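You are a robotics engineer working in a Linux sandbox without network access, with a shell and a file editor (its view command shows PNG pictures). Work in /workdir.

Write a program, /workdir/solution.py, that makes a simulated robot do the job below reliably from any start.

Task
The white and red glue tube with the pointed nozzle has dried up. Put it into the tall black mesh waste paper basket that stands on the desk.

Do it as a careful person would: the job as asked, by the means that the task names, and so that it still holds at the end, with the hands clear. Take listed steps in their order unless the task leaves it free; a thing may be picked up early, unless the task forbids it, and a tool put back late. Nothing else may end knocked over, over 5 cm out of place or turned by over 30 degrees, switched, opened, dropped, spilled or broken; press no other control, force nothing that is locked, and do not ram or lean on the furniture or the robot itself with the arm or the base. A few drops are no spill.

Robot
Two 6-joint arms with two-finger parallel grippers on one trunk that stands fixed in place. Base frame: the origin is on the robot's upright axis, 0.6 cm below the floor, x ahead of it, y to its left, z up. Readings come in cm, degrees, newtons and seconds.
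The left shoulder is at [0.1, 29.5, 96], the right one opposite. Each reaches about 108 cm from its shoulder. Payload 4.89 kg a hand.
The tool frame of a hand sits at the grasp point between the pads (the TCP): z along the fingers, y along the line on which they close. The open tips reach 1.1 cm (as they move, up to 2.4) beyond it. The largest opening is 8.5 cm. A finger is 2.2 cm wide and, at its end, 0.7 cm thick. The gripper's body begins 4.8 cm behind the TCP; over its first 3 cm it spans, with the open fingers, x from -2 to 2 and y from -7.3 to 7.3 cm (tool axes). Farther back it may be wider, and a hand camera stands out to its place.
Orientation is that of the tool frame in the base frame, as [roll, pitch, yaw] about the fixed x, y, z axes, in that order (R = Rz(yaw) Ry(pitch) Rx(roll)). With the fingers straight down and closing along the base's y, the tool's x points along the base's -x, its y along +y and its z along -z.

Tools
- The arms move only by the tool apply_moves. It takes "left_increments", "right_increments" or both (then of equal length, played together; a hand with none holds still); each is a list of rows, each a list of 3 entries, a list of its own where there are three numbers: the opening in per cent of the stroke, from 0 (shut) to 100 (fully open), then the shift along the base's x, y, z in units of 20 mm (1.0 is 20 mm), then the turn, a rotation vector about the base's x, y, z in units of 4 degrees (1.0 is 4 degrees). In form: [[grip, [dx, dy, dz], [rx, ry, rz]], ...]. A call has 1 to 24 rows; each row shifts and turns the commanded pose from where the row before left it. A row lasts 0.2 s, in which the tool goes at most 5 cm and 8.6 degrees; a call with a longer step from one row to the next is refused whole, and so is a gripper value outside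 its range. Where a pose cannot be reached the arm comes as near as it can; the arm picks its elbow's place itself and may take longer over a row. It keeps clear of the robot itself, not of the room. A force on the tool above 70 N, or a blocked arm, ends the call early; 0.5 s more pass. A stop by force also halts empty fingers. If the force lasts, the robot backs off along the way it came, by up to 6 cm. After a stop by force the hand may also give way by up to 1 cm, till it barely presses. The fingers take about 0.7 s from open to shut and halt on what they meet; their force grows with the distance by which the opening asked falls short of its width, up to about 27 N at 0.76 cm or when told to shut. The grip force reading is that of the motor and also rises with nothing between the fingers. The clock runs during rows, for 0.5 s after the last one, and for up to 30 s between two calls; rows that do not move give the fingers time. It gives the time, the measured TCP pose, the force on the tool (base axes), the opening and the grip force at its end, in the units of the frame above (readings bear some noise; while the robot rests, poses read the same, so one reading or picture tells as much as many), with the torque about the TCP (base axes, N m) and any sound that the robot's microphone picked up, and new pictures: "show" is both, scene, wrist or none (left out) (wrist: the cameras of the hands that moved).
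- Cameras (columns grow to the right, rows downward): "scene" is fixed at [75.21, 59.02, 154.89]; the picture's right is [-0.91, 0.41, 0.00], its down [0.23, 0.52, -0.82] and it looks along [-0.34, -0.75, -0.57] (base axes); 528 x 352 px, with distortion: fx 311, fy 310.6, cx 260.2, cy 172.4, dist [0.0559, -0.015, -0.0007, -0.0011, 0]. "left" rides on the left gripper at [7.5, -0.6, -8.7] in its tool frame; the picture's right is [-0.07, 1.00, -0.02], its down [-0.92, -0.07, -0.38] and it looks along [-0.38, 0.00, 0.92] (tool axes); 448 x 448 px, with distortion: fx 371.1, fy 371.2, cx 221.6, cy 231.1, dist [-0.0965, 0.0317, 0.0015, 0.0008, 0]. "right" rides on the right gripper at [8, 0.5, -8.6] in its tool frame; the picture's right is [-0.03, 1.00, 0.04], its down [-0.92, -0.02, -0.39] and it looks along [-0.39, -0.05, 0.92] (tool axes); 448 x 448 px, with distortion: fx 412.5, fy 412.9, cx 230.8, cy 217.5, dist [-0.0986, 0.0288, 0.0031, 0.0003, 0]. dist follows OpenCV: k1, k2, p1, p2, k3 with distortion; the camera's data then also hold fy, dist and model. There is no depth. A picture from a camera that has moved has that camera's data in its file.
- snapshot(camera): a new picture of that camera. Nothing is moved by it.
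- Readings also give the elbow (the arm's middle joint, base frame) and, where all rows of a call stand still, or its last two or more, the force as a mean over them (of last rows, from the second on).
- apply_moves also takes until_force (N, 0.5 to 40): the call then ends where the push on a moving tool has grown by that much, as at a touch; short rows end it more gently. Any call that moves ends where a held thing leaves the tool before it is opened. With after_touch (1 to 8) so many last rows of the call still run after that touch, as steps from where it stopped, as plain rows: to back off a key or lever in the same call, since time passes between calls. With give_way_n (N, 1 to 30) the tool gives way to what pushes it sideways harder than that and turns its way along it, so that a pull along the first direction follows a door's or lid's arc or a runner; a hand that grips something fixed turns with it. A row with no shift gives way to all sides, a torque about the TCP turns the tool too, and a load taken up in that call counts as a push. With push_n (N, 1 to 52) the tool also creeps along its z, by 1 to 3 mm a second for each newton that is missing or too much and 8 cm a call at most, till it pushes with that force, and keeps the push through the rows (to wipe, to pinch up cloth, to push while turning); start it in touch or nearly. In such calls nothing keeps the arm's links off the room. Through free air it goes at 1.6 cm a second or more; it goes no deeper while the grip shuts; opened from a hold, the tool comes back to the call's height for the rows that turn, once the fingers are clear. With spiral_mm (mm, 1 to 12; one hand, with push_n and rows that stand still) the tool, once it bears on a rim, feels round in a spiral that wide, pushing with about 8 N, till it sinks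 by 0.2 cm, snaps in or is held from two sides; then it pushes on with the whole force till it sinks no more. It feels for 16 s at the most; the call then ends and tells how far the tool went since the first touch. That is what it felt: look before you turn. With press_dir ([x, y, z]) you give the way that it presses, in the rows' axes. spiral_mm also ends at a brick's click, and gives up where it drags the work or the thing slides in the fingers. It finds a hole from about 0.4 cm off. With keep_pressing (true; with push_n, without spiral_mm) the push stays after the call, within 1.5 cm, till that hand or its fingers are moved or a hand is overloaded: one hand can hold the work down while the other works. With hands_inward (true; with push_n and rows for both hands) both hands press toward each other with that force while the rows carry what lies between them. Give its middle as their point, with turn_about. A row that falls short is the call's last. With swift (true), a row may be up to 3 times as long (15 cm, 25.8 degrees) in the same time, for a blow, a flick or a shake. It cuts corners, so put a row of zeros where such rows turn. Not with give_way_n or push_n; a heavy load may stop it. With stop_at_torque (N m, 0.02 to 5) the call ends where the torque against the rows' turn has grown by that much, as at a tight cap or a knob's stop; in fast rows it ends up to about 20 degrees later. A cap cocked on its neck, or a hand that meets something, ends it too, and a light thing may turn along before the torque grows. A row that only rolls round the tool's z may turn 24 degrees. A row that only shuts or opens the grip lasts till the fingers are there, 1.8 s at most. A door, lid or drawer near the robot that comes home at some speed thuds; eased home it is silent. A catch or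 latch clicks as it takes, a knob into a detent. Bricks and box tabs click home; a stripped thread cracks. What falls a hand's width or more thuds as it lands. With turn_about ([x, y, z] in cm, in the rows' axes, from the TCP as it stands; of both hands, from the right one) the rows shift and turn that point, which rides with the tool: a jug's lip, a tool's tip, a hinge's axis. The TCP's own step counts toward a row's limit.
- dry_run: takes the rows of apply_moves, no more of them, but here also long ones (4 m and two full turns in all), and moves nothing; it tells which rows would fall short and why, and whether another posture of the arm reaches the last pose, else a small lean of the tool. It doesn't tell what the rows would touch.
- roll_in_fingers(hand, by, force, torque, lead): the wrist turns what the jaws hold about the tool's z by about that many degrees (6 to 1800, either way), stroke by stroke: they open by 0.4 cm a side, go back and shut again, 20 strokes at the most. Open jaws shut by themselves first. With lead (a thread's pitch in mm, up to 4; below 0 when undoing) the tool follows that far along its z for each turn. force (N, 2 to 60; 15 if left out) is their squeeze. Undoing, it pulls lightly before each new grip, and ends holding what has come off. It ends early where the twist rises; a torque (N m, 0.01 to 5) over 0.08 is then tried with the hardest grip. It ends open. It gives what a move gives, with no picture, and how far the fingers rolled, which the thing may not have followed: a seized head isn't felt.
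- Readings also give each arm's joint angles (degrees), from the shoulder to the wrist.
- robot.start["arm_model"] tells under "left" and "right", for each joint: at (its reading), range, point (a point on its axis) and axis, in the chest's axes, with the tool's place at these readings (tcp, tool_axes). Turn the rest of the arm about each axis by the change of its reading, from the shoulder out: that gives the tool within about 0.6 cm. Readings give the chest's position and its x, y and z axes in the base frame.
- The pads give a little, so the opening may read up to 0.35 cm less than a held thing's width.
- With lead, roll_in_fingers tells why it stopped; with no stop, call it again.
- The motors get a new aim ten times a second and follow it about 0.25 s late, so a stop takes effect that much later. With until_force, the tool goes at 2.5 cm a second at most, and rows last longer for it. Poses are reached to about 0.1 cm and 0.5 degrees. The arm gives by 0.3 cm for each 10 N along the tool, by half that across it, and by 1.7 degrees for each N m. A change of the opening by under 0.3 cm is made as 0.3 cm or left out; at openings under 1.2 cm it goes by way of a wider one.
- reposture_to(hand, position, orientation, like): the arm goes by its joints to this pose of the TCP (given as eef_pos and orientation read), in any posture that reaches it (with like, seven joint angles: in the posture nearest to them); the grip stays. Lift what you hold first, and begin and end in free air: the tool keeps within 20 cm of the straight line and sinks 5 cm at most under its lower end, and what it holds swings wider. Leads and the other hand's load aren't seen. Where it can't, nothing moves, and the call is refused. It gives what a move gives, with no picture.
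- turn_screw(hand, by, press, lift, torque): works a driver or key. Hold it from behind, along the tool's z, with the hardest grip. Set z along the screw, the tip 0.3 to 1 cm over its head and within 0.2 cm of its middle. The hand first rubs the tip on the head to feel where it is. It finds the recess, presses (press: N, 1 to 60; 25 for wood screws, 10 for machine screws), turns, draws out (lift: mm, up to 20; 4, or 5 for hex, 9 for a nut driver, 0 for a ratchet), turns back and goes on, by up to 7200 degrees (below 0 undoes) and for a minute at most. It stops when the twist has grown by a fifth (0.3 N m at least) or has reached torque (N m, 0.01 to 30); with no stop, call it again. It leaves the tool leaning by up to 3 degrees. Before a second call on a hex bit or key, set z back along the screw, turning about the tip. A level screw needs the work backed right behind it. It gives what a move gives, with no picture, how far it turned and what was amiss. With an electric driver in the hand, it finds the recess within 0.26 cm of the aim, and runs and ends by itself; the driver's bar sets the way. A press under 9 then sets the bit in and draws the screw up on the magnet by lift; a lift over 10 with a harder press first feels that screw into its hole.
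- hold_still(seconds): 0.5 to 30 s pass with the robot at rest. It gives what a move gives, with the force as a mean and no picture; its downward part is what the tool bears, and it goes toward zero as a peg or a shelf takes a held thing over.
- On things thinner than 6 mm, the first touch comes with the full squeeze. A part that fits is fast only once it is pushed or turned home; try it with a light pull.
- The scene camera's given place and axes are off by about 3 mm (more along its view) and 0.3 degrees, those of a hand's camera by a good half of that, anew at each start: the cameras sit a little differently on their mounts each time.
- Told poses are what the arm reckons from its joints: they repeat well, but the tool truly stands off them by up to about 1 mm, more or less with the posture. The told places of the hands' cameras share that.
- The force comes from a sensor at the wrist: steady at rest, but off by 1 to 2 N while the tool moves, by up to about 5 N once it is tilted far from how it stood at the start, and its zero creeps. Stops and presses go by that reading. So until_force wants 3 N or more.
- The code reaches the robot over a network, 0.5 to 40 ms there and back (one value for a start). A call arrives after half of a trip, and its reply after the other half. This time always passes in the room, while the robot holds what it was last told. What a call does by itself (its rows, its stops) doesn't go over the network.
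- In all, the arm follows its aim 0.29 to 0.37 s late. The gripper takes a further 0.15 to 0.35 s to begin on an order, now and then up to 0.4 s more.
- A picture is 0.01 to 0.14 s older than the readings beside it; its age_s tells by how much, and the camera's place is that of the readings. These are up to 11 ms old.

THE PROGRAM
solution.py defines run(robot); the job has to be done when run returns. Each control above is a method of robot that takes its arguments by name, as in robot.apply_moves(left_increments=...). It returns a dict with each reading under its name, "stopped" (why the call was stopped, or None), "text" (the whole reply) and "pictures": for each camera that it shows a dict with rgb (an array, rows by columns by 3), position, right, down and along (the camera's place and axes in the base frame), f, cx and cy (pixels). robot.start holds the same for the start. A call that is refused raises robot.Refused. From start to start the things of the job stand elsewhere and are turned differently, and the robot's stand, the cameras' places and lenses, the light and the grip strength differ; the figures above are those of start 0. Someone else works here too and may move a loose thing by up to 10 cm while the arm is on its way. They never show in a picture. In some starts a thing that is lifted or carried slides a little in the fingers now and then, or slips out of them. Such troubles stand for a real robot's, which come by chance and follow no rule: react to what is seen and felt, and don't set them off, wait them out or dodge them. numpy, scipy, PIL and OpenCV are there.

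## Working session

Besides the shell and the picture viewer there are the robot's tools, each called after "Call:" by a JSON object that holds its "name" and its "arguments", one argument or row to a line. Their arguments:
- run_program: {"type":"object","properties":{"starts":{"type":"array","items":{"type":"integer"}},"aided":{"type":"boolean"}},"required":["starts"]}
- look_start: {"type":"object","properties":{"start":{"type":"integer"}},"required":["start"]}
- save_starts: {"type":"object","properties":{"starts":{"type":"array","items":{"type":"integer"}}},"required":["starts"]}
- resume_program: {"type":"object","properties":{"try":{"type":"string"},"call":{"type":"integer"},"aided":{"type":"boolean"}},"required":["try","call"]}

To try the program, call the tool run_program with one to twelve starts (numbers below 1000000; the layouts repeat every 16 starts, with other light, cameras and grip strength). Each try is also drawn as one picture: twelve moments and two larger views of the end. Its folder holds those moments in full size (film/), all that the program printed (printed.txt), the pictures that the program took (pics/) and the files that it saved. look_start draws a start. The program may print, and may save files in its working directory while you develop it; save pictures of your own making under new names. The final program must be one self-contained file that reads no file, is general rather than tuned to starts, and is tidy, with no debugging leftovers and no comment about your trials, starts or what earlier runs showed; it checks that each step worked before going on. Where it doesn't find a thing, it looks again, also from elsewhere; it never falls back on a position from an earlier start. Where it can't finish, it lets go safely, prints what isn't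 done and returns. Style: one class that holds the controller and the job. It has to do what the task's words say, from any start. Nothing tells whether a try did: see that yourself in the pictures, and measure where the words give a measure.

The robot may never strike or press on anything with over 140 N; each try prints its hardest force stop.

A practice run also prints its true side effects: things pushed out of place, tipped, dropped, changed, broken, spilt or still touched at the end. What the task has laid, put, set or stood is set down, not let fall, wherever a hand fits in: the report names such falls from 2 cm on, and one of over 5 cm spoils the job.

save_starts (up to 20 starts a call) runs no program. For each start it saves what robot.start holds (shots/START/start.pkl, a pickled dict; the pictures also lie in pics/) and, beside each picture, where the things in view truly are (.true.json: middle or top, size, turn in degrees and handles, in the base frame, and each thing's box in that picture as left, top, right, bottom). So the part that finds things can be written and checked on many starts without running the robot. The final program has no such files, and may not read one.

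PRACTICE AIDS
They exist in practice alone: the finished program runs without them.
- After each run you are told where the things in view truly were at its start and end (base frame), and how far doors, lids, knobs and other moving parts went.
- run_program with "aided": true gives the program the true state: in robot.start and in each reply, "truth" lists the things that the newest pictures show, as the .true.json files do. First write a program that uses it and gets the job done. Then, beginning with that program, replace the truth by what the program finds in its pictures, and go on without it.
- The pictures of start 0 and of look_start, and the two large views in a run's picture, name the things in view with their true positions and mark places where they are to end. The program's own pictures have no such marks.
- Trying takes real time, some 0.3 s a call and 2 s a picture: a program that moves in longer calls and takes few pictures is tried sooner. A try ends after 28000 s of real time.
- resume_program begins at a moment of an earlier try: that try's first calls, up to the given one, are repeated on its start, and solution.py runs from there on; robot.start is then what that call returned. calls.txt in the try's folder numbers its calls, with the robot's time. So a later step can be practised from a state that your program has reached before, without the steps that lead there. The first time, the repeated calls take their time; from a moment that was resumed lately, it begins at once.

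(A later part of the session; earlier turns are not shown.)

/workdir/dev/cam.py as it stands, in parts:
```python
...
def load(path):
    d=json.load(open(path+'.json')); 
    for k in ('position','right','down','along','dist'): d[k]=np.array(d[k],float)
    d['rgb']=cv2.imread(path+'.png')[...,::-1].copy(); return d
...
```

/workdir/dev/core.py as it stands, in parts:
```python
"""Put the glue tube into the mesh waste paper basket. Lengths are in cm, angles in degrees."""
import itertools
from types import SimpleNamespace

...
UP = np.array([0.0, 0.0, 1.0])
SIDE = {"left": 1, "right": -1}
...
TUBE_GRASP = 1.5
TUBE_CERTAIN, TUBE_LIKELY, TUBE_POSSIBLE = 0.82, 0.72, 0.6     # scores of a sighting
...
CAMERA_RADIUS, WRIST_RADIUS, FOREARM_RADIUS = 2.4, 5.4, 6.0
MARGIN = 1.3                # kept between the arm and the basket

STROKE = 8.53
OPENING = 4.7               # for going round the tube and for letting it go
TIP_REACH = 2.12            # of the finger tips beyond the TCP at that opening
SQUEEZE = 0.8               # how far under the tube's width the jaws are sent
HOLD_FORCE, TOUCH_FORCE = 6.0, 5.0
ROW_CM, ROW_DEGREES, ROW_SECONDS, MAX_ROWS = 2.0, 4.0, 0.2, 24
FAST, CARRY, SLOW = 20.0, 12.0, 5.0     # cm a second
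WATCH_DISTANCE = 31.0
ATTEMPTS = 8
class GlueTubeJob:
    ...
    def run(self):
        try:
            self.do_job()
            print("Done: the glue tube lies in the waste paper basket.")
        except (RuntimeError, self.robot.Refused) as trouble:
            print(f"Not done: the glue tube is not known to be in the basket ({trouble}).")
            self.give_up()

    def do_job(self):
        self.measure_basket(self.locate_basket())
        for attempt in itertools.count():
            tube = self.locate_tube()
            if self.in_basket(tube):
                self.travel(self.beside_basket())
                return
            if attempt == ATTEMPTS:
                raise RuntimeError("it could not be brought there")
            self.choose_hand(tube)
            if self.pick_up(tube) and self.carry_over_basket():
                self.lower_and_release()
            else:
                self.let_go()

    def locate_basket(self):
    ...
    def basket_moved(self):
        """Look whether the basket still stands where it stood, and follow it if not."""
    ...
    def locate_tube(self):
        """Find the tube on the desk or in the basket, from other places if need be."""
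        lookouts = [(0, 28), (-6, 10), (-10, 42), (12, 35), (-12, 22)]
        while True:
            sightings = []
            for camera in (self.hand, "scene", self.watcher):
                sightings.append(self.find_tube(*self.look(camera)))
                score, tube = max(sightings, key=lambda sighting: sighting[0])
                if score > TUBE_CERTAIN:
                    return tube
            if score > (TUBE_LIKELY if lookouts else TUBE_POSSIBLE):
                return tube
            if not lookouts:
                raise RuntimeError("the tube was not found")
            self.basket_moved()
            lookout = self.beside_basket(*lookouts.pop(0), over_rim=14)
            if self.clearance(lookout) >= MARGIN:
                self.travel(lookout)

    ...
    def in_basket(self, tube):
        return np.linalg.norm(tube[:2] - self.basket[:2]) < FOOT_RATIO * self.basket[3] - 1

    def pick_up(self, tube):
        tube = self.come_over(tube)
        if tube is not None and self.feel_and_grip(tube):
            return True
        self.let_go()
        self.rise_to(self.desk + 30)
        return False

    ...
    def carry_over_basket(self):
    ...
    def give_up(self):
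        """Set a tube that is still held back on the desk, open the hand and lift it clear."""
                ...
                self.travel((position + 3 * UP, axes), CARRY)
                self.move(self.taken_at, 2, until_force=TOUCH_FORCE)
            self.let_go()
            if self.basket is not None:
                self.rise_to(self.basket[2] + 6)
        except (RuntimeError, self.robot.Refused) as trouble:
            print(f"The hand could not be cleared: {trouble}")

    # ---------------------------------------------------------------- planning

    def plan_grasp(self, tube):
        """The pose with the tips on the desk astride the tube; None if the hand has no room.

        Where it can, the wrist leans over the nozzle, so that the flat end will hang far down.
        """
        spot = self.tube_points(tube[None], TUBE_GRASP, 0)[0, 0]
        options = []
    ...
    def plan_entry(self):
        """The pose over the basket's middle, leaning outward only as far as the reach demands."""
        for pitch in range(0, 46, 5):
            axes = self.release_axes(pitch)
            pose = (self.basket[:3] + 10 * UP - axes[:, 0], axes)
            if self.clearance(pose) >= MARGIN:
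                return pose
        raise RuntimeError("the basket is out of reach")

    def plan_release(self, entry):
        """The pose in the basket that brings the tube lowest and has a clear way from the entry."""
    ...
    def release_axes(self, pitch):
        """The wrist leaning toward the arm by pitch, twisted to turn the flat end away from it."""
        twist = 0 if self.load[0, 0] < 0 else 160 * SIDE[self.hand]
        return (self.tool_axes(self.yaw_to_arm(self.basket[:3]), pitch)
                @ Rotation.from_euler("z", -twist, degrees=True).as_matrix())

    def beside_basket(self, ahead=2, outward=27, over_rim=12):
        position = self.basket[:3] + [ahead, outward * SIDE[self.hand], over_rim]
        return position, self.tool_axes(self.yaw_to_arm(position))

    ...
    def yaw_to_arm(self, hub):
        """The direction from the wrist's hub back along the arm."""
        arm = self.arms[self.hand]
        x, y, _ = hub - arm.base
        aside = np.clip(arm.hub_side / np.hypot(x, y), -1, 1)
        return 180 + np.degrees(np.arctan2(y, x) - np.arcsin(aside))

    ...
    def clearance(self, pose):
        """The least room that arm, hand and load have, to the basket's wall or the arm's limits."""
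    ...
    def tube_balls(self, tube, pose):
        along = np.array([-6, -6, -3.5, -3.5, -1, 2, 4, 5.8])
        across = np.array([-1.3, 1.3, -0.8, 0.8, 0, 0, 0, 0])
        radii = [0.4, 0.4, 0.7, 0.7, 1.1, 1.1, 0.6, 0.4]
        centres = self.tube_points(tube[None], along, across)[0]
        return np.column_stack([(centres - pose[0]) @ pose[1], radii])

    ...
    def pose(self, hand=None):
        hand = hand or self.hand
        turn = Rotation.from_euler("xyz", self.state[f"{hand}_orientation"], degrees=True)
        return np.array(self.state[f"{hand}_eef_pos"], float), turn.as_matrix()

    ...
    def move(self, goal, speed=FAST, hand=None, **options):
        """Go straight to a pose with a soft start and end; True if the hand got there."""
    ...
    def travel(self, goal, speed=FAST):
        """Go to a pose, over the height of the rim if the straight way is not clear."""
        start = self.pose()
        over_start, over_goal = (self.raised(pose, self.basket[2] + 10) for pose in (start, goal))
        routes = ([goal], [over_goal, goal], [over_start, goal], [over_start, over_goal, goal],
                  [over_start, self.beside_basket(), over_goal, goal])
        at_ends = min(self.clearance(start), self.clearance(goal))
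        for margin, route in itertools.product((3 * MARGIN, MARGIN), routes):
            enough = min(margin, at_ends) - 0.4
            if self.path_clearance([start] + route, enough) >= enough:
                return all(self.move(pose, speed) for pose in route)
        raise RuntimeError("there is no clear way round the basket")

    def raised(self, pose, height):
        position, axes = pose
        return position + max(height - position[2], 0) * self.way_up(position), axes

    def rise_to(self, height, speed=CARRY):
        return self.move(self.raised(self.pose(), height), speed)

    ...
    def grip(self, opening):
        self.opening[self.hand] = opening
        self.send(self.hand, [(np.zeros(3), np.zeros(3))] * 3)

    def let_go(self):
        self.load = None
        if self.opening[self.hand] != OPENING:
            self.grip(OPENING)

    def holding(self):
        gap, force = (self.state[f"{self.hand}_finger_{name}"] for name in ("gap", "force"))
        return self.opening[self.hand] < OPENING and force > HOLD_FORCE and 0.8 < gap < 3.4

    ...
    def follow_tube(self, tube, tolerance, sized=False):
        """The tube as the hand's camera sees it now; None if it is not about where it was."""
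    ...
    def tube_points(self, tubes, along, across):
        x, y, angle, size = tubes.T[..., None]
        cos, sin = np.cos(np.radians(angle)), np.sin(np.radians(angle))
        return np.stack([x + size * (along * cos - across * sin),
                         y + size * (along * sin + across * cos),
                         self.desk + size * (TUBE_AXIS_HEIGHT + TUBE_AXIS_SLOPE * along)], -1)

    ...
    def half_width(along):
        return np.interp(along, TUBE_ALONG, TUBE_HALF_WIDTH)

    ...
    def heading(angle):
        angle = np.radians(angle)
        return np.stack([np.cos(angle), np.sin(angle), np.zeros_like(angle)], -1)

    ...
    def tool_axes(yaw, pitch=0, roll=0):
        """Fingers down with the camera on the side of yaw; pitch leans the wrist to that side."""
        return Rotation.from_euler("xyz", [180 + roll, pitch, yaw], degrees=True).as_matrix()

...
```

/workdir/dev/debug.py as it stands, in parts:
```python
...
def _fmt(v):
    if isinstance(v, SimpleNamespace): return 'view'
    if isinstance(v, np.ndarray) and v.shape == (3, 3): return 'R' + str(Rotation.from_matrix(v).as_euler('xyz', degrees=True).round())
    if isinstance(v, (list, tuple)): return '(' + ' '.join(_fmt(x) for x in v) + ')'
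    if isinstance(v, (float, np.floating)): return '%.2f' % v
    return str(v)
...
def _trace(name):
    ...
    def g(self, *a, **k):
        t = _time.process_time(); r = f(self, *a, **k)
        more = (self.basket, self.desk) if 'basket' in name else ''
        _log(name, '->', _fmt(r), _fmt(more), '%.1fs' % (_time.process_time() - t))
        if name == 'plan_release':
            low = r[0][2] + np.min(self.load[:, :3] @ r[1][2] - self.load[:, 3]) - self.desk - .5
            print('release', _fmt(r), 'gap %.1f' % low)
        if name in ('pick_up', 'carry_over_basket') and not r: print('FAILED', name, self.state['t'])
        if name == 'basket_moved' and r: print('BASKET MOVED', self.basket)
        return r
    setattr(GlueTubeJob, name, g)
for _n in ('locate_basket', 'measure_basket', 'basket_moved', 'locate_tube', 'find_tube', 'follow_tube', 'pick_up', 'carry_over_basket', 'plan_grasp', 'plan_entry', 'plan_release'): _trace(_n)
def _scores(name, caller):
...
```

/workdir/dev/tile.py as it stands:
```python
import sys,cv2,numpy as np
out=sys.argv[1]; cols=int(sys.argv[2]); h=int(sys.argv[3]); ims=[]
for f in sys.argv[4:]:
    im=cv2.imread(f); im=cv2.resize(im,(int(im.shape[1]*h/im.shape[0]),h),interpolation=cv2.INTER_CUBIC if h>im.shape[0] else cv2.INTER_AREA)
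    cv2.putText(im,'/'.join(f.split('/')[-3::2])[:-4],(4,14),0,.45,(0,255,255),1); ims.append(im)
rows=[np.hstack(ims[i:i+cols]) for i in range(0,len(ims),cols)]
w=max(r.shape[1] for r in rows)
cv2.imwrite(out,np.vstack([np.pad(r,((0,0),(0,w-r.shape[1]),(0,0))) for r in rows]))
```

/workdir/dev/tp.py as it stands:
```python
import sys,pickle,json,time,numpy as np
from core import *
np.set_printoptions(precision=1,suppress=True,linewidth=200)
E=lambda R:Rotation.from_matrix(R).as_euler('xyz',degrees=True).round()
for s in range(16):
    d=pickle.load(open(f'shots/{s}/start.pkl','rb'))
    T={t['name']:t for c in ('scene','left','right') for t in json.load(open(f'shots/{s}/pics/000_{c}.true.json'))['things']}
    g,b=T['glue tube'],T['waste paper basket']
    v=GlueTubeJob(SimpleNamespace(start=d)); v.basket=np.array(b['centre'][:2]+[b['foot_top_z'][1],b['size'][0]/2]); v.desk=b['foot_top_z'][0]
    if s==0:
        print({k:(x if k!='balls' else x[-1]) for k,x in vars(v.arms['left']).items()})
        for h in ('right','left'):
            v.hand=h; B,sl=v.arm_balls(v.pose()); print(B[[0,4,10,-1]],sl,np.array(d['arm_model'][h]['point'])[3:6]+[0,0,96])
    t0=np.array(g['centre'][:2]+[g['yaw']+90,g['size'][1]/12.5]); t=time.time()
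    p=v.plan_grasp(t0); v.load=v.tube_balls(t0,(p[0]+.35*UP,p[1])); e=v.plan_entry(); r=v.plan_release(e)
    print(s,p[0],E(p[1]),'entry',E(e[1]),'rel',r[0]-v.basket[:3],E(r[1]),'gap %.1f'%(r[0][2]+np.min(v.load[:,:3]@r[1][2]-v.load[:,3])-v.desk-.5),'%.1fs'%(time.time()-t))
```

```bash
cd /workdir && python - <<'E'
s=open('dev/core.py').read()
def rep(a,b):
    global s
    assert s.count(a)==1,(s.count(a),a)
    s=s.replace(a,b)
def between(a,b,new):
    global s
    i=s.index(a); j=s.index(b,i); s=s[:i]+new+s[j:]
rep('''            if self.pick_up(tube) and self.carry_over_basket():
                self.lower_and_release()
            else:
                self.let_go()
''','''            if self.plan_grasp(tube) is None:
                self.drag_clear(tube)
            elif self.pick_up(tube):
                self.deliver()
            self.clear_hand()
''')
rep('''                if score > TUBE_CERTAIN:
''','''                if score > TUBE_CERTAIN or score > TUBE_POSSIBLE and self.in_basket(tube):
''')
between("    def pick_up(self, tube):","    # ---------------------------------------------------------------- planning",'''    def drag_clear(self, tube):
        """Draw a tube that lies close along the basket away from it, under the shut fingers."""
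        spot = self.tube_points(tube[None], 0, 0)[0, 0]
        yaw = np.degrees(np.arctan2(tube[1] - self.basket[1], tube[0] - self.basket[0]))
        axes, outward = self.tool_axes(yaw, 15), self.heading(yaw)
        position = spot - TIP_REACH * axes[:, 2] - 0.5 * outward
        if self.clearance((position + outward, axes)) < 0:
            raise RuntimeError("the hand has no room where the tube lies")
        self.grip(0)
        if self.travel((position + 3 * UP, axes), CARRY):
            self.move((position - UP, axes), CREEP, until_force=TOUCH_FORCE)
            self.move((self.pose()[0] + 7 * outward, axes), CREEP, push_n=TOUCH_FORCE)
            self.rise_to(self.desk + 9, SLOW)

    def pick_up(self, tube):
        """Come down over the tube in stages, looking anew at each; False if things have moved."""
        grasp = self.plan_grasp(tube)
        for height, speed, tolerance in ((14, FAST, 3.0), (3.5, CARRY, 1.2)):
            arrived = self.travel(self.raised(grasp, grasp[0][2] + height), speed)
            if self.basket_moved() or not arrived:
                return False
            tube = self.follow_tube(tube, tolerance)
            if tube is None or (grasp := self.plan_grasp(tube)) is None:
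                return False
        return self.feel_and_grip(tube, grasp) and self.rise_to(self.desk + 7, SLOW)

    def feel_and_grip(self, tube, grasp):
        """Touch the desk on both sides of the tube, ease off it and grip without crushing."""
        position, axes = grasp
        if not self.travel((position + 3.3 * UP, axes), SLOW):
            return False
        self.move((position - 2 * UP, axes), CREEP, until_force=TOUCH_FORCE)
        higher = self.pose()[0][2] - position[2]
        if not self.state["stopped"] or higher > 1.6:
            return False
        self.taken_at = (position + (higher + EASE) * UP, axes)
        self.move(self.taken_at, SLOW)
        if self.follow_tube(tube, 1.2, sized=True) is None:
            return False
        self.grip(2 * tube[3] * self.half_width(TUBE_GRASP) - SQUEEZE)
        self.load = self.tube_balls(tube, (position + EASE * UP, axes))
        return self.holding()

    def deliver(self):
        """Carry the tube over the basket and put it in; it ends early if the tube is lost."""
        self.basket_moved()
        for _ in range(ATTEMPTS):
            if not self.holding():
                return
            arrived = self.travel(self.plan_entry(), CARRY)
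            if not self.basket_moved() and arrived and self.holding():
                self.lower_and_release()

    def lower_and_release(self):
        """Go in as deep as the wrist can above the rim, open, and come out the same way."""
        entry = self.pose()
        release = self.plan_release(entry)
        if self.move(self.between(entry, release, 0.8), CARRY):
            self.move(release, CREEP, until_force=TOUCH_FORCE)
            self.let_go()
        if not self.move(entry, CARRY):
            raise RuntimeError("the hand was stopped on its way out of the basket")

    def clear_hand(self):
        """Set a tube that is still held back on the desk, open the hand and lift it."""
        if self.holding():
            self.travel(self.raised(self.taken_at, self.desk + 9), CARRY)
            self.move(self.taken_at, CREEP, until_force=TOUCH_FORCE)
        self.let_go()
        self.rise_to(self.desk + 30)

''')
rep('''            self.give_up()
''','''            with contextlib.suppress(RuntimeError, self.robot.Refused):
                self.clear_hand()
''')
rep("import itertools\n","import contextlib\nimport itertools\n")
rep("FAST, CARRY, SLOW = 20.0, 12.0, 5.0     # cm a second","FAST, CARRY, SLOW, CREEP = 20.0, 12.0, 5.0, 2.0     # cm a second")
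rep("SQUEEZE = 0.8 ","EASE = 0.35                 # off the desk, since the tips reach farther as they shut\nSQUEEZE = 0.8 ")
rep('''        twist = 0 if self.load[0, 0] < 0 else 160 * SIDE[self.hand]
        return (self.tool_axes(self.yaw_to_arm(self.basket[:3]), pitch)
                @ Rotation.from_euler("z", -twist, degrees=True).as_matrix())
''','''        axes = self.tool_axes(self.yaw_to_arm(self.basket[:3]), pitch)
        flat_end, camera_side = self.load[0], self.pose()[1][:, 0]
        twist = np.copysign(160, camera_side @ axes[:, 1]) if flat_end[0] > 0 else 0
        return axes @ Rotation.from_euler("z", twist, degrees=True).as_matrix()
''')
rep("self.raised(pose, self.basket[2] + 10)","self.raised(pose, self.basket[2] + OVER_RIM)")
rep("self.basket[:3] + 10 * UP - axes[:, 0]","self.basket[:3] + OVER_RIM * UP - axes[:, 0] * [1, 1, 0]")
rep("over_rim=12","over_rim=OVER_RIM")
rep("MARGIN = 1.3                # kept between the arm and the basket\n","MARGIN = 1.3                # kept between the arm and the basket\nOVER_RIM = 11.0             # at which the TCP crosses the basket's rim\n")
rep("return self.opening[self.hand] < OPENING and force > HOLD_FORCE and 0.8 < gap < 3.4","return self.load is not None and force > HOLD_FORCE and 0.8 < gap < 3.4")
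rep("HOLD_FORCE, TOUCH_FORCE = 6.0, 5.0","HOLD_FORCE, TOUCH_FORCE = 4.0, 5.0")
open('dev/core.py','w').write(s)
s=open('dev/debug.py').read()
s=s.replace("'carry_over_basket', 'plan_grasp'","'deliver', 'drag_clear', 'plan_grasp'").replace("if name in ('pick_up', 'carry_over_basket') and not r:","if name == 'locate_tube': print('tube', _fmt(r))\n        if name == 'pick_up' and not r:")
open('dev/debug.py','w').write(s)
E
python dev/tp.py 2>&1 | tail -16 | cut -c1-150; cat dev/core.py dev/debug.py > solution.py
```

```text
0 [54.1 12.3 79. ] [180. -25. 127.] entry [-180.    0.  -61.] rel [ -3.8   3.3 -19. ] [173.  19. -62.] gap 3.0 0.1s
1 [48.7 17.1 78. ] [ 180.   25. -148.] entry [180.   0. 143.] rel [  0.    0.  -18.5] [180. -15. 143.] gap 1.8 0.1s
2 [44.9 18.6 77.6] [180. -25. -81.] entry [180.   0. -60.] rel [ -3.8   3.2 -19. ] [173.  19. -61.] gap 1.2 0.1s
3 [56.9 14.5 78.9] [180. -25.  55.] entry [180.   0. -63.] rel [ -2.9   2.7 -18.5] [171.  23. -65.] gap 2.9 0.1s
4 [50.6 26.  77.7] [180. -25. -56.] entry [180.   0. -56.] rel [ -4.1   2.9 -18.5] [171.  23. -57.] gap 3.3 0.1s
5 [38.9 15.3 79.3] [180. -25. -71.] entry [180.   0. -61.] rel [ -3.    2.6 -18.5] [171.  23. -63.] gap 0.8 0.1s
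6 [53.9 25.  77.4] [180. -25.  88.] entry [180.   0. -55.] rel [ -4.1   2.8 -19. ] [173.  19. -56.] gap 0.7 0.1s
7 [43.2 21.5 78.9] [180. -25. 142.] entry [-180.    0.  -56.] rel [ -3.2   2.3 -19. ] [173.  19. -57.] gap -0.2 0.1s
8 [54.8 14.7 79.1] [180. -25. 147.] entry [180.   0. -57.] rel [ -4.   3. -19.] [173.  19. -58.] gap 2.9 0.1s
9 [60.8 13.  78.7] [180. -25. -85.] entry [-178.   -5.  -64.] rel [ -3.6   3.5 -18.5] [171.  23. -66.] gap 2.0 0.1s
10 [42.5 14.  78.2] [180. -25. -88.] entry [180.   0. -59.] rel [ -3.9   3.2 -18.5] [171.  23. -61.] gap 0.7 0.1s
11 [52.6  6.5 79.3] [180. -25. 174.] entry [180.   0. -61.] rel [ -3.    2.6 -18.5] [177.   9. -61.] gap 3.3 0.1s
12 [54.4 12.5 78.2] [ 180.  -25. -125.] entry [-178.   -5.  -65.] rel [ -2.8   2.8 -18.5] [171.  23. -66.] gap 3.0 0.1s
13 [41.4 24.6 77.8] [180. -25.  87.] entry [180.   0. -61.] rel [ -3.8   3.3 -19. ] [173.  19. -62.] gap 0.2 0.1s
14 [39.7 25.4 78.4] [ 180.   25. -175.] entry [180.  10. 134.] rel [ -0.7   0.7 -18.5] [180. -20. 134.] gap 1.9 0.1s
15 [51.9  0.  77.8] [180. -25. 175.] entry [-177.   -9.  -65.] rel [ -3.5   3.5 -19. ] [173.  19. -66.] gap 2.5 0.1s
```

Call:
{"name": "run_program", "arguments": {
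  "starts": [119,126,127,128],
  "aided": true
}}

```text
start 119: the program ran to its end; ended at 46 s after 27 calls; force stops 0; side effects: none; picture: runs/011_start119/film.png
truly, at the start (base frame, cm): glue tube middle [41.5, 22.9, 77.2], turned -128.0 degrees; waste paper basket middle [49.1, -5.5, 90.2], turned 164.0 degrees
truly, at the end (base frame, cm): glue tube middle [46.2, -3.1, 77.6], turned 90.0 degrees; waste paper basket middle [49.0, -5.5, 90.2], turned 164.0 degrees
truly, parts that move: red test button slides from 0 (shut) to 2 (open) mm: -0 at the start, -0 to -0 on the way, -0 at the end; pad minus key slides from 0 (shut) to 2 (open) mm: -0 at the start, -0 to -0 on the way, -0 at the end; pad star key slides from 0 (shut) to 2 (open) mm: -0 at the start, -0 to -0 on the way, -0 at the end; pad plus key slides from 0 (shut) to 2 (open) mm: -0 at the start, -0 to -0 on the way, -0 at the end; pad 9 key slides from 0 (shut) to 2 (open) mm: -0 at the start, -0 to -0 on the way, -0 at the end; pad slash key slides from 0 (shut) to 2 (open) mm: -0 at the start, -0 to -0 on the way, -0 at the end; Pause key slides from 0 (shut) to 2 (open) mm: -0 at the start, -0 to -0 on the way, -0 at the end; Scr key slides from 0 (shut) to 2 (open) mm: -0 at the start, -0 to -0 on the way, -0 at the end
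tube [ 41.54  22.65 321.9    1.02]
release ([45.   -2.38 85.5 ] R[-173.   19.  -14.]) gap 0.5
tube [ 46.12  -2.9  180.2    1.02]
Not done: the glue tube is not known to be in the basket (there is no clear way round the basket).

start 126: the program ran to its end; ended at 48 s after 29 calls; force stops 0; side effects: none; picture: runs/011_start126/film.png
truly, at the start (base frame, cm): glue tube middle [41.6, 28.2, 76.8], turned 97.0 degrees; waste paper basket middle [50.8, -24.0, 90.6], turned -178.0 degrees
truly, at the end (base frame, cm): glue tube middle [47.7, -21.1, 77.2], turned 45.0 degrees; waste paper basket middle [50.8, -24.0, 90.6], turned -178.0 degrees; pink braided ring middle [64.7, -1.8, 76.3]
truly, parts that move: red test button slides from 0 (shut) to 2 (open) mm: -0 at the start, -0 to -0 on the way, -0 at the end; Pause key slides from 0 (shut) to 2 (open) mm: -0 at the start, -0 to -0 on the way, -0 at the end; Scr key slides from 0 (shut) to 2 (open) mm: -0 at the start, -0 to -0 on the way, -0 at the end; pad star key slides from 0 (shut) to 2 (open) mm: -0 at the start, -0 to -0 on the way, -0 at the end; pad slash key slides from 0 (shut) to 2 (open) mm: -0 at the start, -0 to -0 on the way, -0 at the end; Prt key slides from 0 (shut) to 2 (open) mm: -0 at the start, -0 to -0 on the way, -0 at the end; pad minus key slides from 0 (shut) to 2 (open) mm: -0 at the start, -0 to -0 on the way, -0 at the end; Num key slides from 0 (shut) to 2 (open) mm: -0 at the start, -0 to -0 on the way, -0 at the end
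tube [ 41.8   27.82 187.2    1.05]
release ([ 50.16 -23.38  86.69] R[180. -20. 134.]) gap 1.7
tube [ 47.42 -20.14 135.     1.07]
Done: the glue tube lies in the waste paper basket.

start 127: the program ran to its end; ended at 49 s after 28 calls; force stops 0; side effects: none; picture: runs/011_start127/film.png
truly, at the start (base frame, cm): glue tube middle [49.7, 0.2, 76.1], turned -95.0 degrees; waste paper basket middle [54.1, -24.8, 90.5], turned 176.0 degrees
truly, at the end (base frame, cm): glue tube middle [51.4, -23.5, 76.5], turned 14.0 degrees; waste paper basket middle [54.1, -24.8, 90.5], turned 176.0 degrees; pink braided ring middle [68.9, -2.8, 75.7]
truly, parts that move: red test button slides from 0 (shut) to 2 (open) mm: -0 at the start, -0 to -0 on the way, -0 at the end; pad minus key slides from 0 (shut) to 2 (open) mm: -0 at the start, -0 to -0 on the way, -0 at the end; pad star key slides from 0 (shut) to 2 (open) mm: -0 at the start, -0 to -0 on the way, -0 at the end; pad plus key slides from 0 (shut) to 2 (open) mm: -0 at the start, -0 to -0 on the way, -0 at the end; pad 9 key slides from 0 (shut) to 2 (open) mm: -0 at the start, -0 to -0 on the way, -0 at the end; pad slash key slides from 0 (shut) to 2 (open) mm: -0 at the start, -0 to -0 on the way, -0 at the end; pad 8 key slides from 0 (shut) to 2 (open) mm: -0 at the start, -0 to -0 on the way, -0 at the end; pad 6 key slides from 0 (shut) to 2 (open) mm: -0 at the start, -0 to -0 on the way, -0 at the end
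tube [ 49.97  -0.25 354.1    1.02]
release ([ 51.29 -21.89  86.35] R[173.  19. -66.]) gap 2.3
tube [ 51.53 -24.24 104.6    1.02]
Done: the glue tube lies in the waste paper basket.

start 128: the program ran to its end; ended at 47 s after 27 calls; force stops 0; side effects: none; picture: runs/011_start128/film.png
truly, at the start (base frame, cm): glue tube middle [52.8, 14.1, 77.3], turned -143.0 degrees; waste paper basket middle [49.9, -14.2, 92.0], turned -31.0 degrees
truly, at the end (base frame, cm): glue tube middle [47.1, -11.6, 77.8], turned 80.0 degrees; waste paper basket middle [49.8, -14.2, 92.0], turned -31.0 degrees
truly, parts that move: red test button slides from 0 (shut) to 2 (open) mm: -0 at the start, -0 to -0 on the way, -0 at the end; pad minus key slides from 0 (shut) to 2 (open) mm: -0 at the start, -0 to -0 on the way, -0 at the end; pad star key slides from 0 (shut) to 2 (open) mm: -0 at the start, -0 to -0 on the way, -0 at the end; pad plus key slides from 0 (shut) to 2 (open) mm: -0 at the start, -0 to -0 on the way, -0 at the end; pad 9 key slides from 0 (shut) to 2 (open) mm: -0 at the start, -0 to -0 on the way, -0 at the end; pad slash key slides from 0 (shut) to 2 (open) mm: -0 at the start, -0 to -0 on the way, -0 at the end; pad 6 key slides from 0 (shut) to 2 (open) mm: -0 at the start, -0 to -0 on the way, -0 at the end; pad 8 key slides from 0 (shut) to 2 (open) mm: -0 at the start, -0 to -0 on the way, -0 at the end
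tube [ 52.25  13.8  307.7    1.02]
release ([ 46.59 -11.38  89.45] R[-171.   23.  -19.]) gap 3.3
tube [ 47.28 -11.38 169.6    1.02]
Not done: the glue tube is not known to be in the basket (there is no clear way round the basket).
```

```bash
cd /workdir && cut -c1-150 runs/011_start128/log.txt | grep -v "basket_m" | sed -n '7,200p'; ls runs/011_start128/pics/*left.png runs/011_start126/pics/*left.png; for d in runs/011_*; do echo -n "${d#runs/} "; grep "mv l" $d/log.txt | sed -E 's/.* g ([0-9.]+) ([0-9.]+).*/\1,\2/' | awk -F, '$1<4{printf "%s/%s ",$1,$2}'; grep -h "tube_match" $d/log.txt | awk '{printf "%s ",$2}'; grep -c heard $d/log.txt; done
```

```text
locate_tube -> [ 52.25  13.8  307.7    1.02]  0.3s
    mv l 6.2 [36.05, 14.44, 128.55] [180.0, 0.0, -180.0] F [0.0, 0.2, 0.2] g 4.72 0.1  
plan_grasp -> ([53.6  12.05 79.74] R[180. -25. 128.])  0.0s
plan_grasp -> ([53.6  12.05 79.74] R[180. -25. 128.])  0.0s
    mv l 9.3 [53.58, 12.03, 93.77] [179.8, -25.1, 127.9] F [-1.2, -1.6, 0.2] g 4.72 0.1  
      snap right [('g', [52.8, 14.1, 77.3], -53.0, 7), ('w', [49.9, -14.2], [76.6, 107.4], 12.95)]
      snap left [('g', [52.8, 14.1, 77.3], -53.0, 7), ('w', [49.9, -14.2], [76.6, 107.4], 12.95)]
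       tube_match 1.00
follow_tube -> [ 52.57  14.06 307.5    0.99]  0.0s
plan_grasp -> ([53.9  12.33 79.74] R[180. -25. 128.])  0.0s
    mv l 11.5 [53.91, 12.29, 83.18] [-180.0, -24.8, 127.4] F [-1.0, -1.8, 0.2] g 4.72 0.1  
      snap right [('g', [52.8, 14.1, 77.3], -53.0, 7), ('w', [49.9, -14.2], [76.6, 107.4], 12.95)]
      snap left [('g', [52.8, 14.1, 77.3], -53.0, 7), ('w', [49.9, -14.2], [76.6, 107.4], 12.95)]
       tube_match 0.97
follow_tube -> [ 52.59  14.04 307.5    0.97]  0.0s
plan_grasp -> ([53.9  12.32 79.74] R[180. -25. 128.])  0.0s
    mv l 12.9 [53.99, 12.35, 83.09] [-180.0, -24.8, 127.4] F [-0.9, -1.8, 0.1] g 4.72 0.1  
    mv l 16.2 [53.87, 12.36, 79.0] [180.0, -25.4, 127.4] F [-1.1, -2.0, 0.6] g 4.72 0.0 TOUCH 
    mv l 17.4 [53.91, 12.28, 79.29] [-180.0, -24.8, 127.9] F [-1.0, -1.3, -0.4] g 4.72 0.1  
      snap left [('g', [52.8, 14.1, 77.3], -53.0, 7), ('w', [49.9, -14.2], [76.6, 107.4], 12.95)]
       tube_match 0.92
follow_tube -> [ 52.37  14.3  307.1    0.97]  0.0s
    mv l 20.3 [53.91, 12.28, 79.29] [-180.0, -24.8, 127.9] F [-0.9, -1.6, -0.4] g 2.12 40.2  
    mv l 22.6 [53.87, 12.37, 84.4] [-180.0, -24.8, 127.9] F [-1.2, -1.7, -0.8] g 2.12 39.7  
pick_up -> True  0.2s
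      snap right [('g', [52.6, 14.1, 82.4], -54.0, 7), ('w', [49.9, -14.2], [76.6, 107.4], 12.95)]
plan_entry -> ([ 48.67 -13.75 118.95] R[180.   0. -21.])  0.0s
    mv l 26.7 [53.88, 12.33, 118.92] [-180.0, -24.8, 127.9] F [-1.1, -1.8, -0.8] g 2.12 39.5  
    mv l 31.6 [48.74, -13.77, 118.87] [-179.9, -0.1, -21.5] F [-0.5, -0.3, -0.4] g 2.12 39.4  
      snap right [('g', [49.8, -14.2, 116.2], 157.0, 31), ('w', [49.9, -14.2], [76.6, 107.4], 12.95)]
plan_release -> ([ 46.59 -11.38  89.45] R[-171.   23.  -19.])  0.1s
    mv l 34.9 [47.03, -11.75, 95.36] [-172.8, 18.9, -20.1] F [-1.0, -1.4, -0.2] g 2.12 39.6  
    mv l 39.0 [46.59, -11.53, 89.52] [-170.8, 23.2, -19.4] F [-1.4, -1.4, -0.3] g 2.12 39.9  
    mv l 40.6 [46.58, -11.53, 89.52] [-170.8, 23.2, -19.4] F [-1.4, -1.6, 0.0] g 4.68 0.1  
    mv l 44.3 [48.79, -13.71, 118.86] [-180.0, 0.3, -21.3] F [-0.6, -0.4, -0.1] g 4.68 0.0  
deliver -> None  0.2s
    mv l 45.6 [48.78, -13.72, 118.87] [179.9, 0.3, -21.3] F [-0.4, -0.5, 0.0] g 4.68 0.0  
      snap left [('g', [47.1, -11.6, 77.8], 170.0, 7), ('w', [49.8, -14.2], [76.6, 107.4], 12.95)]
find_tube -> (0.71 [ 47.28 -11.38 169.6    1.02])  0.2s
locate_tube -> [ 47.28 -11.38 169.6    1.02]  0.2s
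    mv l 47.2 [48.78, -13.71, 118.87] [179.9, 0.3, -21.3] F [-0.6, -0.4, 0.1] g 4.68 0.1  
runs/011_start126/pics/000_left.png
runs/011_start126/pics/003_left.png
runs/011_start126/pics/008_left.png
runs/011_start126/pics/012_left.png
runs/011_start126/pics/017_left.png
runs/011_start126/pics/034_left.png
runs/011_start128/pics/000_left.png
runs/011_start128/pics/003_left.png
runs/011_start128/pics/008_left.png
runs/011_start128/pics/012_left.png
runs/011_start128/pics/017_left.png
runs/011_start128/pics/033_left.png
011_start119 2.12/20.6 2.12/20.7 2.12/21.4 2.12/21.5 2.12/20.7 2.12/20.6 1.00 1.00 0.98 0
011_start126 2.28/15.1 2.24/14.1 2.24/15.2 2.18/13.0 2.18/12.8 2.07/10.2 2.07/10.8 0.98 0.99 0.87 0
011_start127 2.16/20.6 2.16/20.4 2.16/21.0 2.16/20.6 2.16/20.3 2.16/20.9 1.00 0.97 0.98 0
011_start128 2.12/40.2 2.12/39.7 2.12/39.5 2.12/39.4 2.12/39.6 2.12/39.9 1.00 0.97 0.92 0
```

View /workdir/runs/011_start128/film.png

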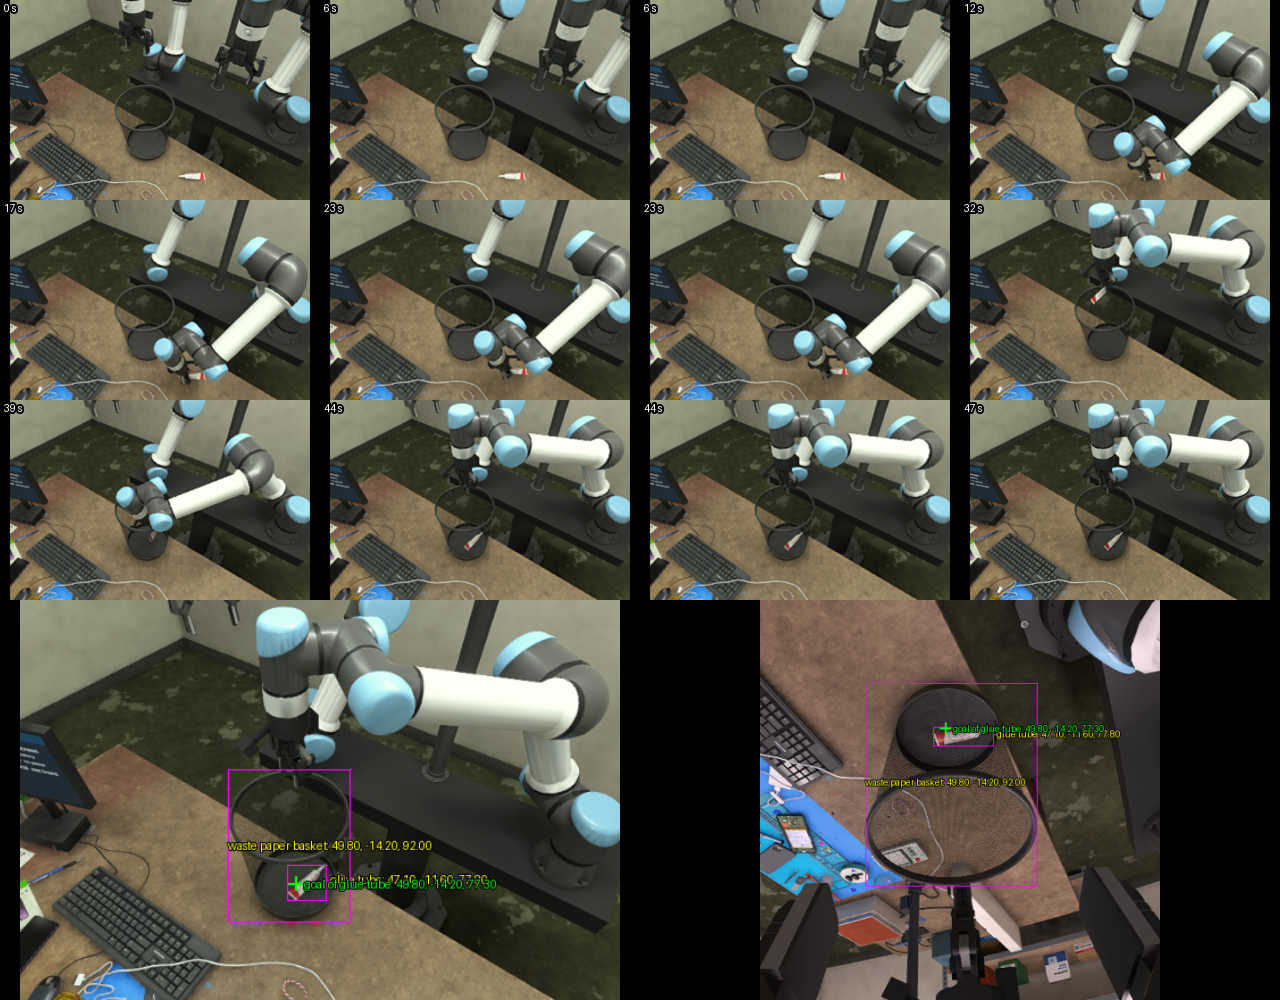

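```bash
cd /workdir && cut -c1-150 runs/011_start126/log.txt | grep -v "basket_m" | sed -n '22,200p'; grep -A14 "pick_up" runs/009_start108/log.txt | grep -v basket_m| cut -c1-130; python dev/tile.py dev/m0.png 4 380 runs/011_start12{6,8}/pics/0{08,12,17}_left.png runs/011_start126/pics/034_left.png runs/011_start128/pics/033_left.png
```

```text
plan_grasp -> ([39.72 27.86 78.32] R[ 180.   25. -173.])  0.0s
    mv l 12.9 [39.74, 27.91, 81.61] [179.7, 25.1, -173.5] F [-1.1, 1.1, 0.4] g 4.73 0.0  
    mv l 15.7 [39.77, 27.92, 78.49] [179.8, 25.1, -173.5] F [-0.4, 1.5, 1.8] g 4.73 0.2 TOUCH 
    mv l 16.9 [39.71, 27.83, 78.8] [-179.8, 24.8, -173.3] F [-1.4, 1.3, 0.6] g 4.73 0.0  
      snap left [('g', [41.6, 28.2, 76.8], 187.0, 7), ('w', [50.8, -24.0], [76.0, 105.2], 13.75)]
       tube_match 0.87
follow_tube -> [ 41.8   28.08 186.8    1.08]  0.0s
    mv l 19.3 [39.71, 27.83, 78.82] [-179.8, 24.8, -173.3] F [-1.8, 0.9, 1.0] g 2.28 15.1  
    mv l 21.3 [39.7, 27.82, 82.92] [-179.8, 24.8, -173.3] F [-0.5, 0.9, -0.3] g 2.24 14.1  
pick_up -> True  0.2s
      snap right [('g', [41.7, 28.1, 80.7], 187.0, 6), ('w', [50.8, -24.0], [76.0, 105.2], 13.75)]
plan_entry -> ([ 51.49 -24.82 116.19] R[180.   5. 134.])  0.0s
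    mv l 25.2 [39.62, 27.83, 116.23] [-179.8, 24.9, -173.3] F [-0.3, 1.3, 0.2] g 2.24 15.2  
    mv l 30.6 [51.66, -24.91, 116.2] [-179.8, 5.3, 133.7] F [0.4, 0.1, -0.6] g 2.18 13.0  
    mv l 31.4 [51.67, -24.87, 116.21] [-179.8, 5.4, 133.8] F [0.5, 0.2, -0.5] g 2.18 12.8  
      snap right [('g', [52.5, -25.7, 113.0], 134.0, 27), ('w', [50.8, -24.0], [76.0, 105.2], 13.75)]
plan_release -> ([ 50.16 -23.38  86.69] R[180. -20. 134.])  0.1s
    mv l 34.6 [50.44, -23.63, 92.61] [179.8, -15.1, 133.8] F [2.5, -0.1, -1.8] g 2.07 10.2  
    mv l 38.6 [50.16, -23.35, 86.79] [-179.8, -19.9, 133.6] F [2.4, 0.0, -2.1] g 2.07 10.8  
    mv l 40.4 [50.16, -23.35, 86.79] [-179.8, -19.9, 133.6] F [2.2, -0.4, -1.5] g 4.73 0.0  
    mv l 44.0 [51.64, -24.9, 116.19] [-179.7, 5.2, 134.0] F [0.0, 0.4, -0.2] g 4.73 0.0  
deliver -> None  0.2s
    mv l 45.2 [51.64, -24.9, 116.17] [-179.7, 5.2, 134.0] F [0.4, 0.3, -0.2] g 4.73 0.0  
      snap left [('g', [47.7, -21.1, 77.2], 135.0, 7), ('w', [50.8, -24.0], [76.0, 105.2], 13.75)]
find_tube -> (0.27 [ 92.21 -34.31 103.1    1.05])  0.2s
      snap scene [('g', [47.7, -21.1, 77.2], 135.0, 7), ('w', [50.8, -24.0], [76.0, 105.2], 13.75)]
find_tube -> (0.82 [ 47.42 -20.14 135.     1.07])  0.2s
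locate_tube -> [ 47.42 -20.14 135.     1.07]  0.5s
    mv l 48.1 [52.92, 2.92, 116.12] [179.7, -0.1, 152.6] F [1.0, 0.2, -0.3] g 4.73 0.1  
pick_up -> True  0.2s
    mv l 22.7 [53.86, 11.26, 83.39] [-179.9, -0.2, -124.6] F [0.3, -0.4, -0.7] g 2.2 21.8  
    mv l 26.8 [53.88, 4.82, 117.38] [179.8, 0.0, 155.1] F [-0.3, 0.2, -0.4] g 2.2 21.1  
      snap right [('g', [53.2, 5.2, 115.6], -25.0, 7), ('w', [52.1, -22.3], [75.8, 106.2], 12.9)]
plan_entry -> ([ 52.59 -22.84 114.5 ] R[180.   5. 135.])  0.0s
    mv l 30.3 [52.57, -22.96, 114.53] [-179.9, 5.0, 135.5] F [0.2, 0.4, 0.0] g 2.16 21.1  
      snap right [('g', [52.0, -22.4, 112.6], -43.0, 15), ('w', [52.1, -22.3], [75.8, 106.2], 12.9)]
carry_over_basket -> True ([ 51.87 -22.09 106.5   12.9 ] 76.36) 0.1s
plan_release -> ([ 51.87 -22.09  88.  ] R[180. -15. 135.])  0.2s
    mv l 33.5 [52.04, -22.16, 93.3] [180.0, -10.7, 135.1] F [0.6, -0.2, -0.3] g 2.16 20.3  
    mv l 36.7 [51.85, -22.11, 88.03] [-179.9, -15.0, 135.1] F [0.6, -0.4, -0.1] g 2.16 20.9  
```

View /workdir/dev/m0.png

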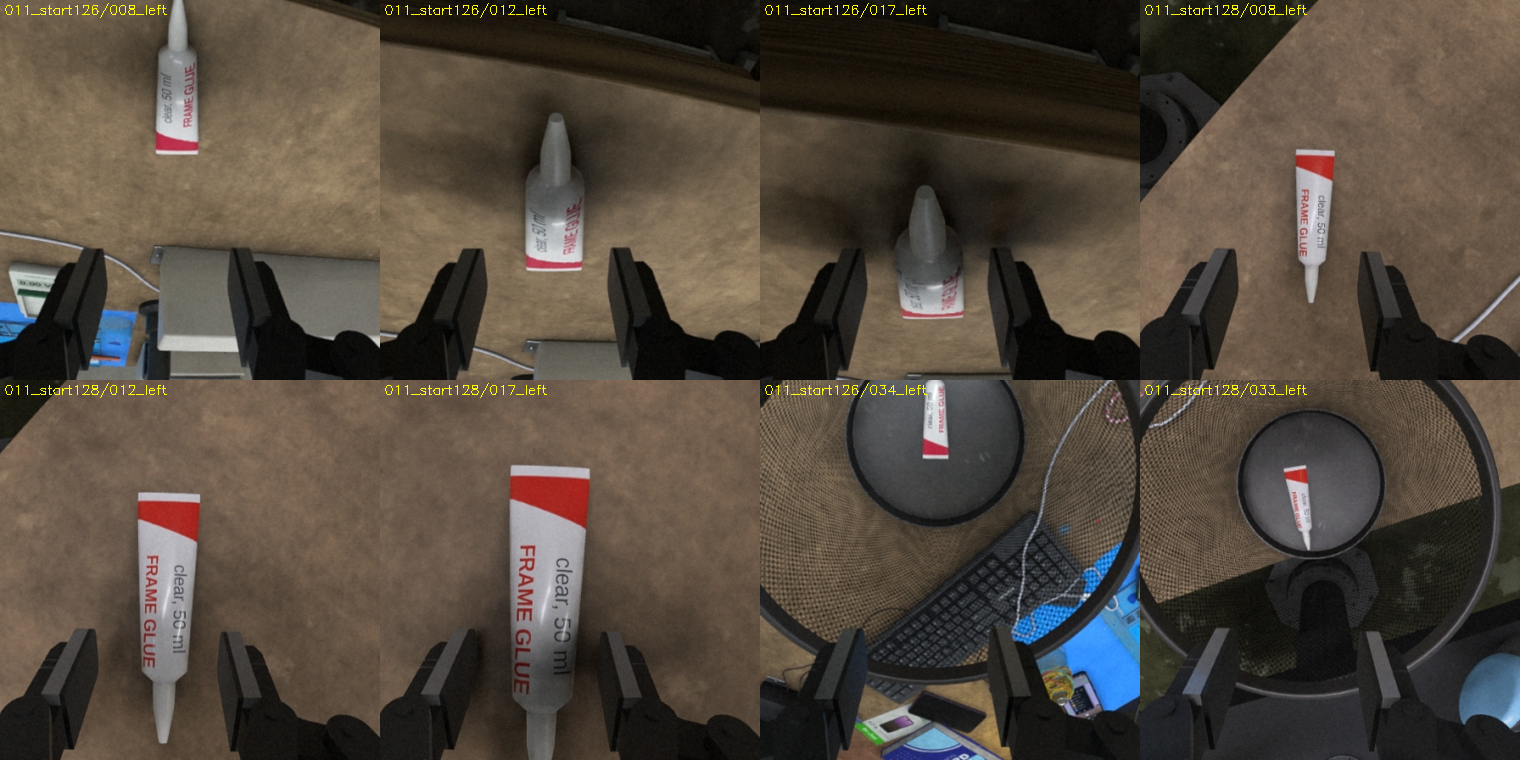

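```bash
cd /workdir && cp runs/010_start110/solution.py solution.py && cat > dev/grip.sh <<'E'
for d in "$@"; do echo -n "${d#runs/} "; grep "mv [lr]" $d/log.txt | sed -E 's/.* g ([0-9.]+) ([0-9.]+).*/\1,\2/' | awk -F, '$1<4{printf "%s/%d ",$1,$2}'; echo -n "| "; grep -h "tube_match" $d/log.txt | awk '{printf "%s ",$2}'; echo -n "| "; grep -h "^find_tube" $d/log.txt | awk '{printf "%s ",substr($3,2)}'; echo "| thud $(grep -c heard $d/log.txt)"; done
E
```

```text
(no output)
```

Call:
{"name": "run_program", "arguments": {
  "starts": [126],
  "aided": true
}}

```text
start 126: the program ran to its end; ended at 43 s after 26 calls; force stops 0; side effects: none; picture: runs/012_start126/film.png
truly, at the start (base frame, cm): glue tube middle [41.6, 28.2, 76.8], turned 97.0 degrees; waste paper basket middle [50.8, -24.0, 90.6], turned -178.0 degrees
truly, at the end (base frame, cm): glue tube middle [50.9, -23.8, 77.2], turned 42.0 degrees; waste paper basket middle [50.8, -24.0, 90.6], turned -178.0 degrees; pink braided ring middle [64.7, -1.8, 76.3]
truly, parts that move: red test button slides from 0 (shut) to 2 (open) mm: -0 at the start, -0 to -0 on the way, -0 at the end; Pause key slides from 0 (shut) to 2 (open) mm: -0 at the start, -0 to -0 on the way, -0 at the end; Scr key slides from 0 (shut) to 2 (open) mm: -0 at the start, -0 to -0 on the way, -0 at the end; pad star key slides from 0 (shut) to 2 (open) mm: -0 at the start, -0 to -0 on the way, -0 at the end; pad slash key slides from 0 (shut) to 2 (open) mm: -0 at the start, -0 to -0 on the way, -0 at the end; Prt key slides from 0 (shut) to 2 (open) mm: -0 at the start, -0 to -0 on the way, -0 at the end; pad minus key slides from 0 (shut) to 2 (open) mm: -0 at the start, -0 to -0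 on the way, -0 at the end; Num key slides from 0 (shut) to 2 (open) mm: -0 at the start, -0 to -0 on the way, -0 at the end
release ([ 50.11 -23.38  86.69] R[180. -20. 134.]) gap 4.9
Done: the glue tube lies in the waste paper basket.
```

```bash
cd /workdir && cut -c1-130 runs/012_start126/log.txt | grep -v "basket_m" | sed -n '21,200p'
```

```text
plan_grasp -> ([40.57 27.9  78.06] R[ 180.    0. -173.])  0.0s
    mv l 12.9 [40.59, 27.95, 81.35] [-179.7, -0.2, -173.0] F [0.3, -0.3, -0.3] g 4.73 0.0  
    mv l 15.6 [40.54, 27.89, 78.24] [-179.8, -0.1, -173.0] F [1.5, 0.4, 1.0] g 4.73 0.1 TOUCH 
    mv l 16.8 [40.66, 27.91, 78.53] [179.9, 0.2, -173.1] F [0.1, 0.0, -0.3] g 4.73 0.1  
      snap left [('g', [41.6, 28.2, 76.8], 187.0, 7), ('w', [50.8, -24.0], [76.0, 105.2], 13.75)]
       tube_match 1.00
follow_tube -> [ 41.79  28.11 186.9    1.06]  0.0s
    mv l 19.1 [40.67, 27.91, 78.55] [179.8, 0.2, -173.1] F [0.1, 0.4, -0.1] g 2.31 15.9  
pick_up -> True  0.2s
    mv l 21.1 [40.61, 27.92, 82.89] [179.8, 0.2, -173.1] F [1.0, 0.5, -1.0] g 2.31 16.1  
    mv l 25.9 [52.68, 2.79, 116.22] [179.8, -0.2, 152.7] F [0.5, 0.0, -0.6] g 2.31 15.8  
      snap right [('g', [53.6, 2.3, 114.4], 153.0, 7), ('w', [50.8, -24.0], [76.0, 105.2], 13.75)]
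plan_entry -> ([ 51.54 -24.82 113.19] R[180.   5. 134.])  0.0s
    mv l 29.4 [51.66, -24.77, 113.18] [-179.8, 5.0, 133.8] F [0.4, 0.0, -0.4] g 2.31 16.1  
      snap right [('g', [52.5, -25.6, 111.5], 134.0, 2), ('w', [50.8, -24.0], [76.0, 105.2], 13.75)]
carry_over_basket -> True ([ 50.8  -24.1  105.19  13.7 ] 75.94) 0.1s
plan_release -> ([ 50.11 -23.38  86.69] R[180. -20. 134.])  0.1s
    mv l 32.3 [50.41, -23.67, 92.04] [179.8, -15.1, 133.9] F [1.9, -0.7, -1.2] g 2.31 16.4  
    mv l 35.5 [50.07, -23.42, 86.67] [-179.8, -20.0, 133.8] F [2.6, -0.5, -2.2] g 2.31 15.5  
    mv l 37.3 [50.07, -23.43, 86.67] [-179.8, -20.0, 133.8] F [2.4, -0.6, -1.5] g 4.73 0.1  
    mv l 40.7 [51.71, -24.71, 113.16] [-179.6, 5.1, 133.8] F [-0.4, 0.1, 0.1] g 4.73 0.2  
      snap left [('g', [50.9, -23.8, 77.2], 132.0, 7), ('w', [50.8, -24.0], [76.0, 105.2], 13.75)]
find_tube -> (0.93 [ 50.87 -24.22 132.3    1.06])  0.2s
locate_tube -> [ 50.87 -24.22 132.3    1.06]  0.2s
    mv l 43.4 [52.78, 2.86, 116.19] [180.0, -0.1, 152.6] F [0.6, -0.5, -1.1] g 4.73 0.1  
```

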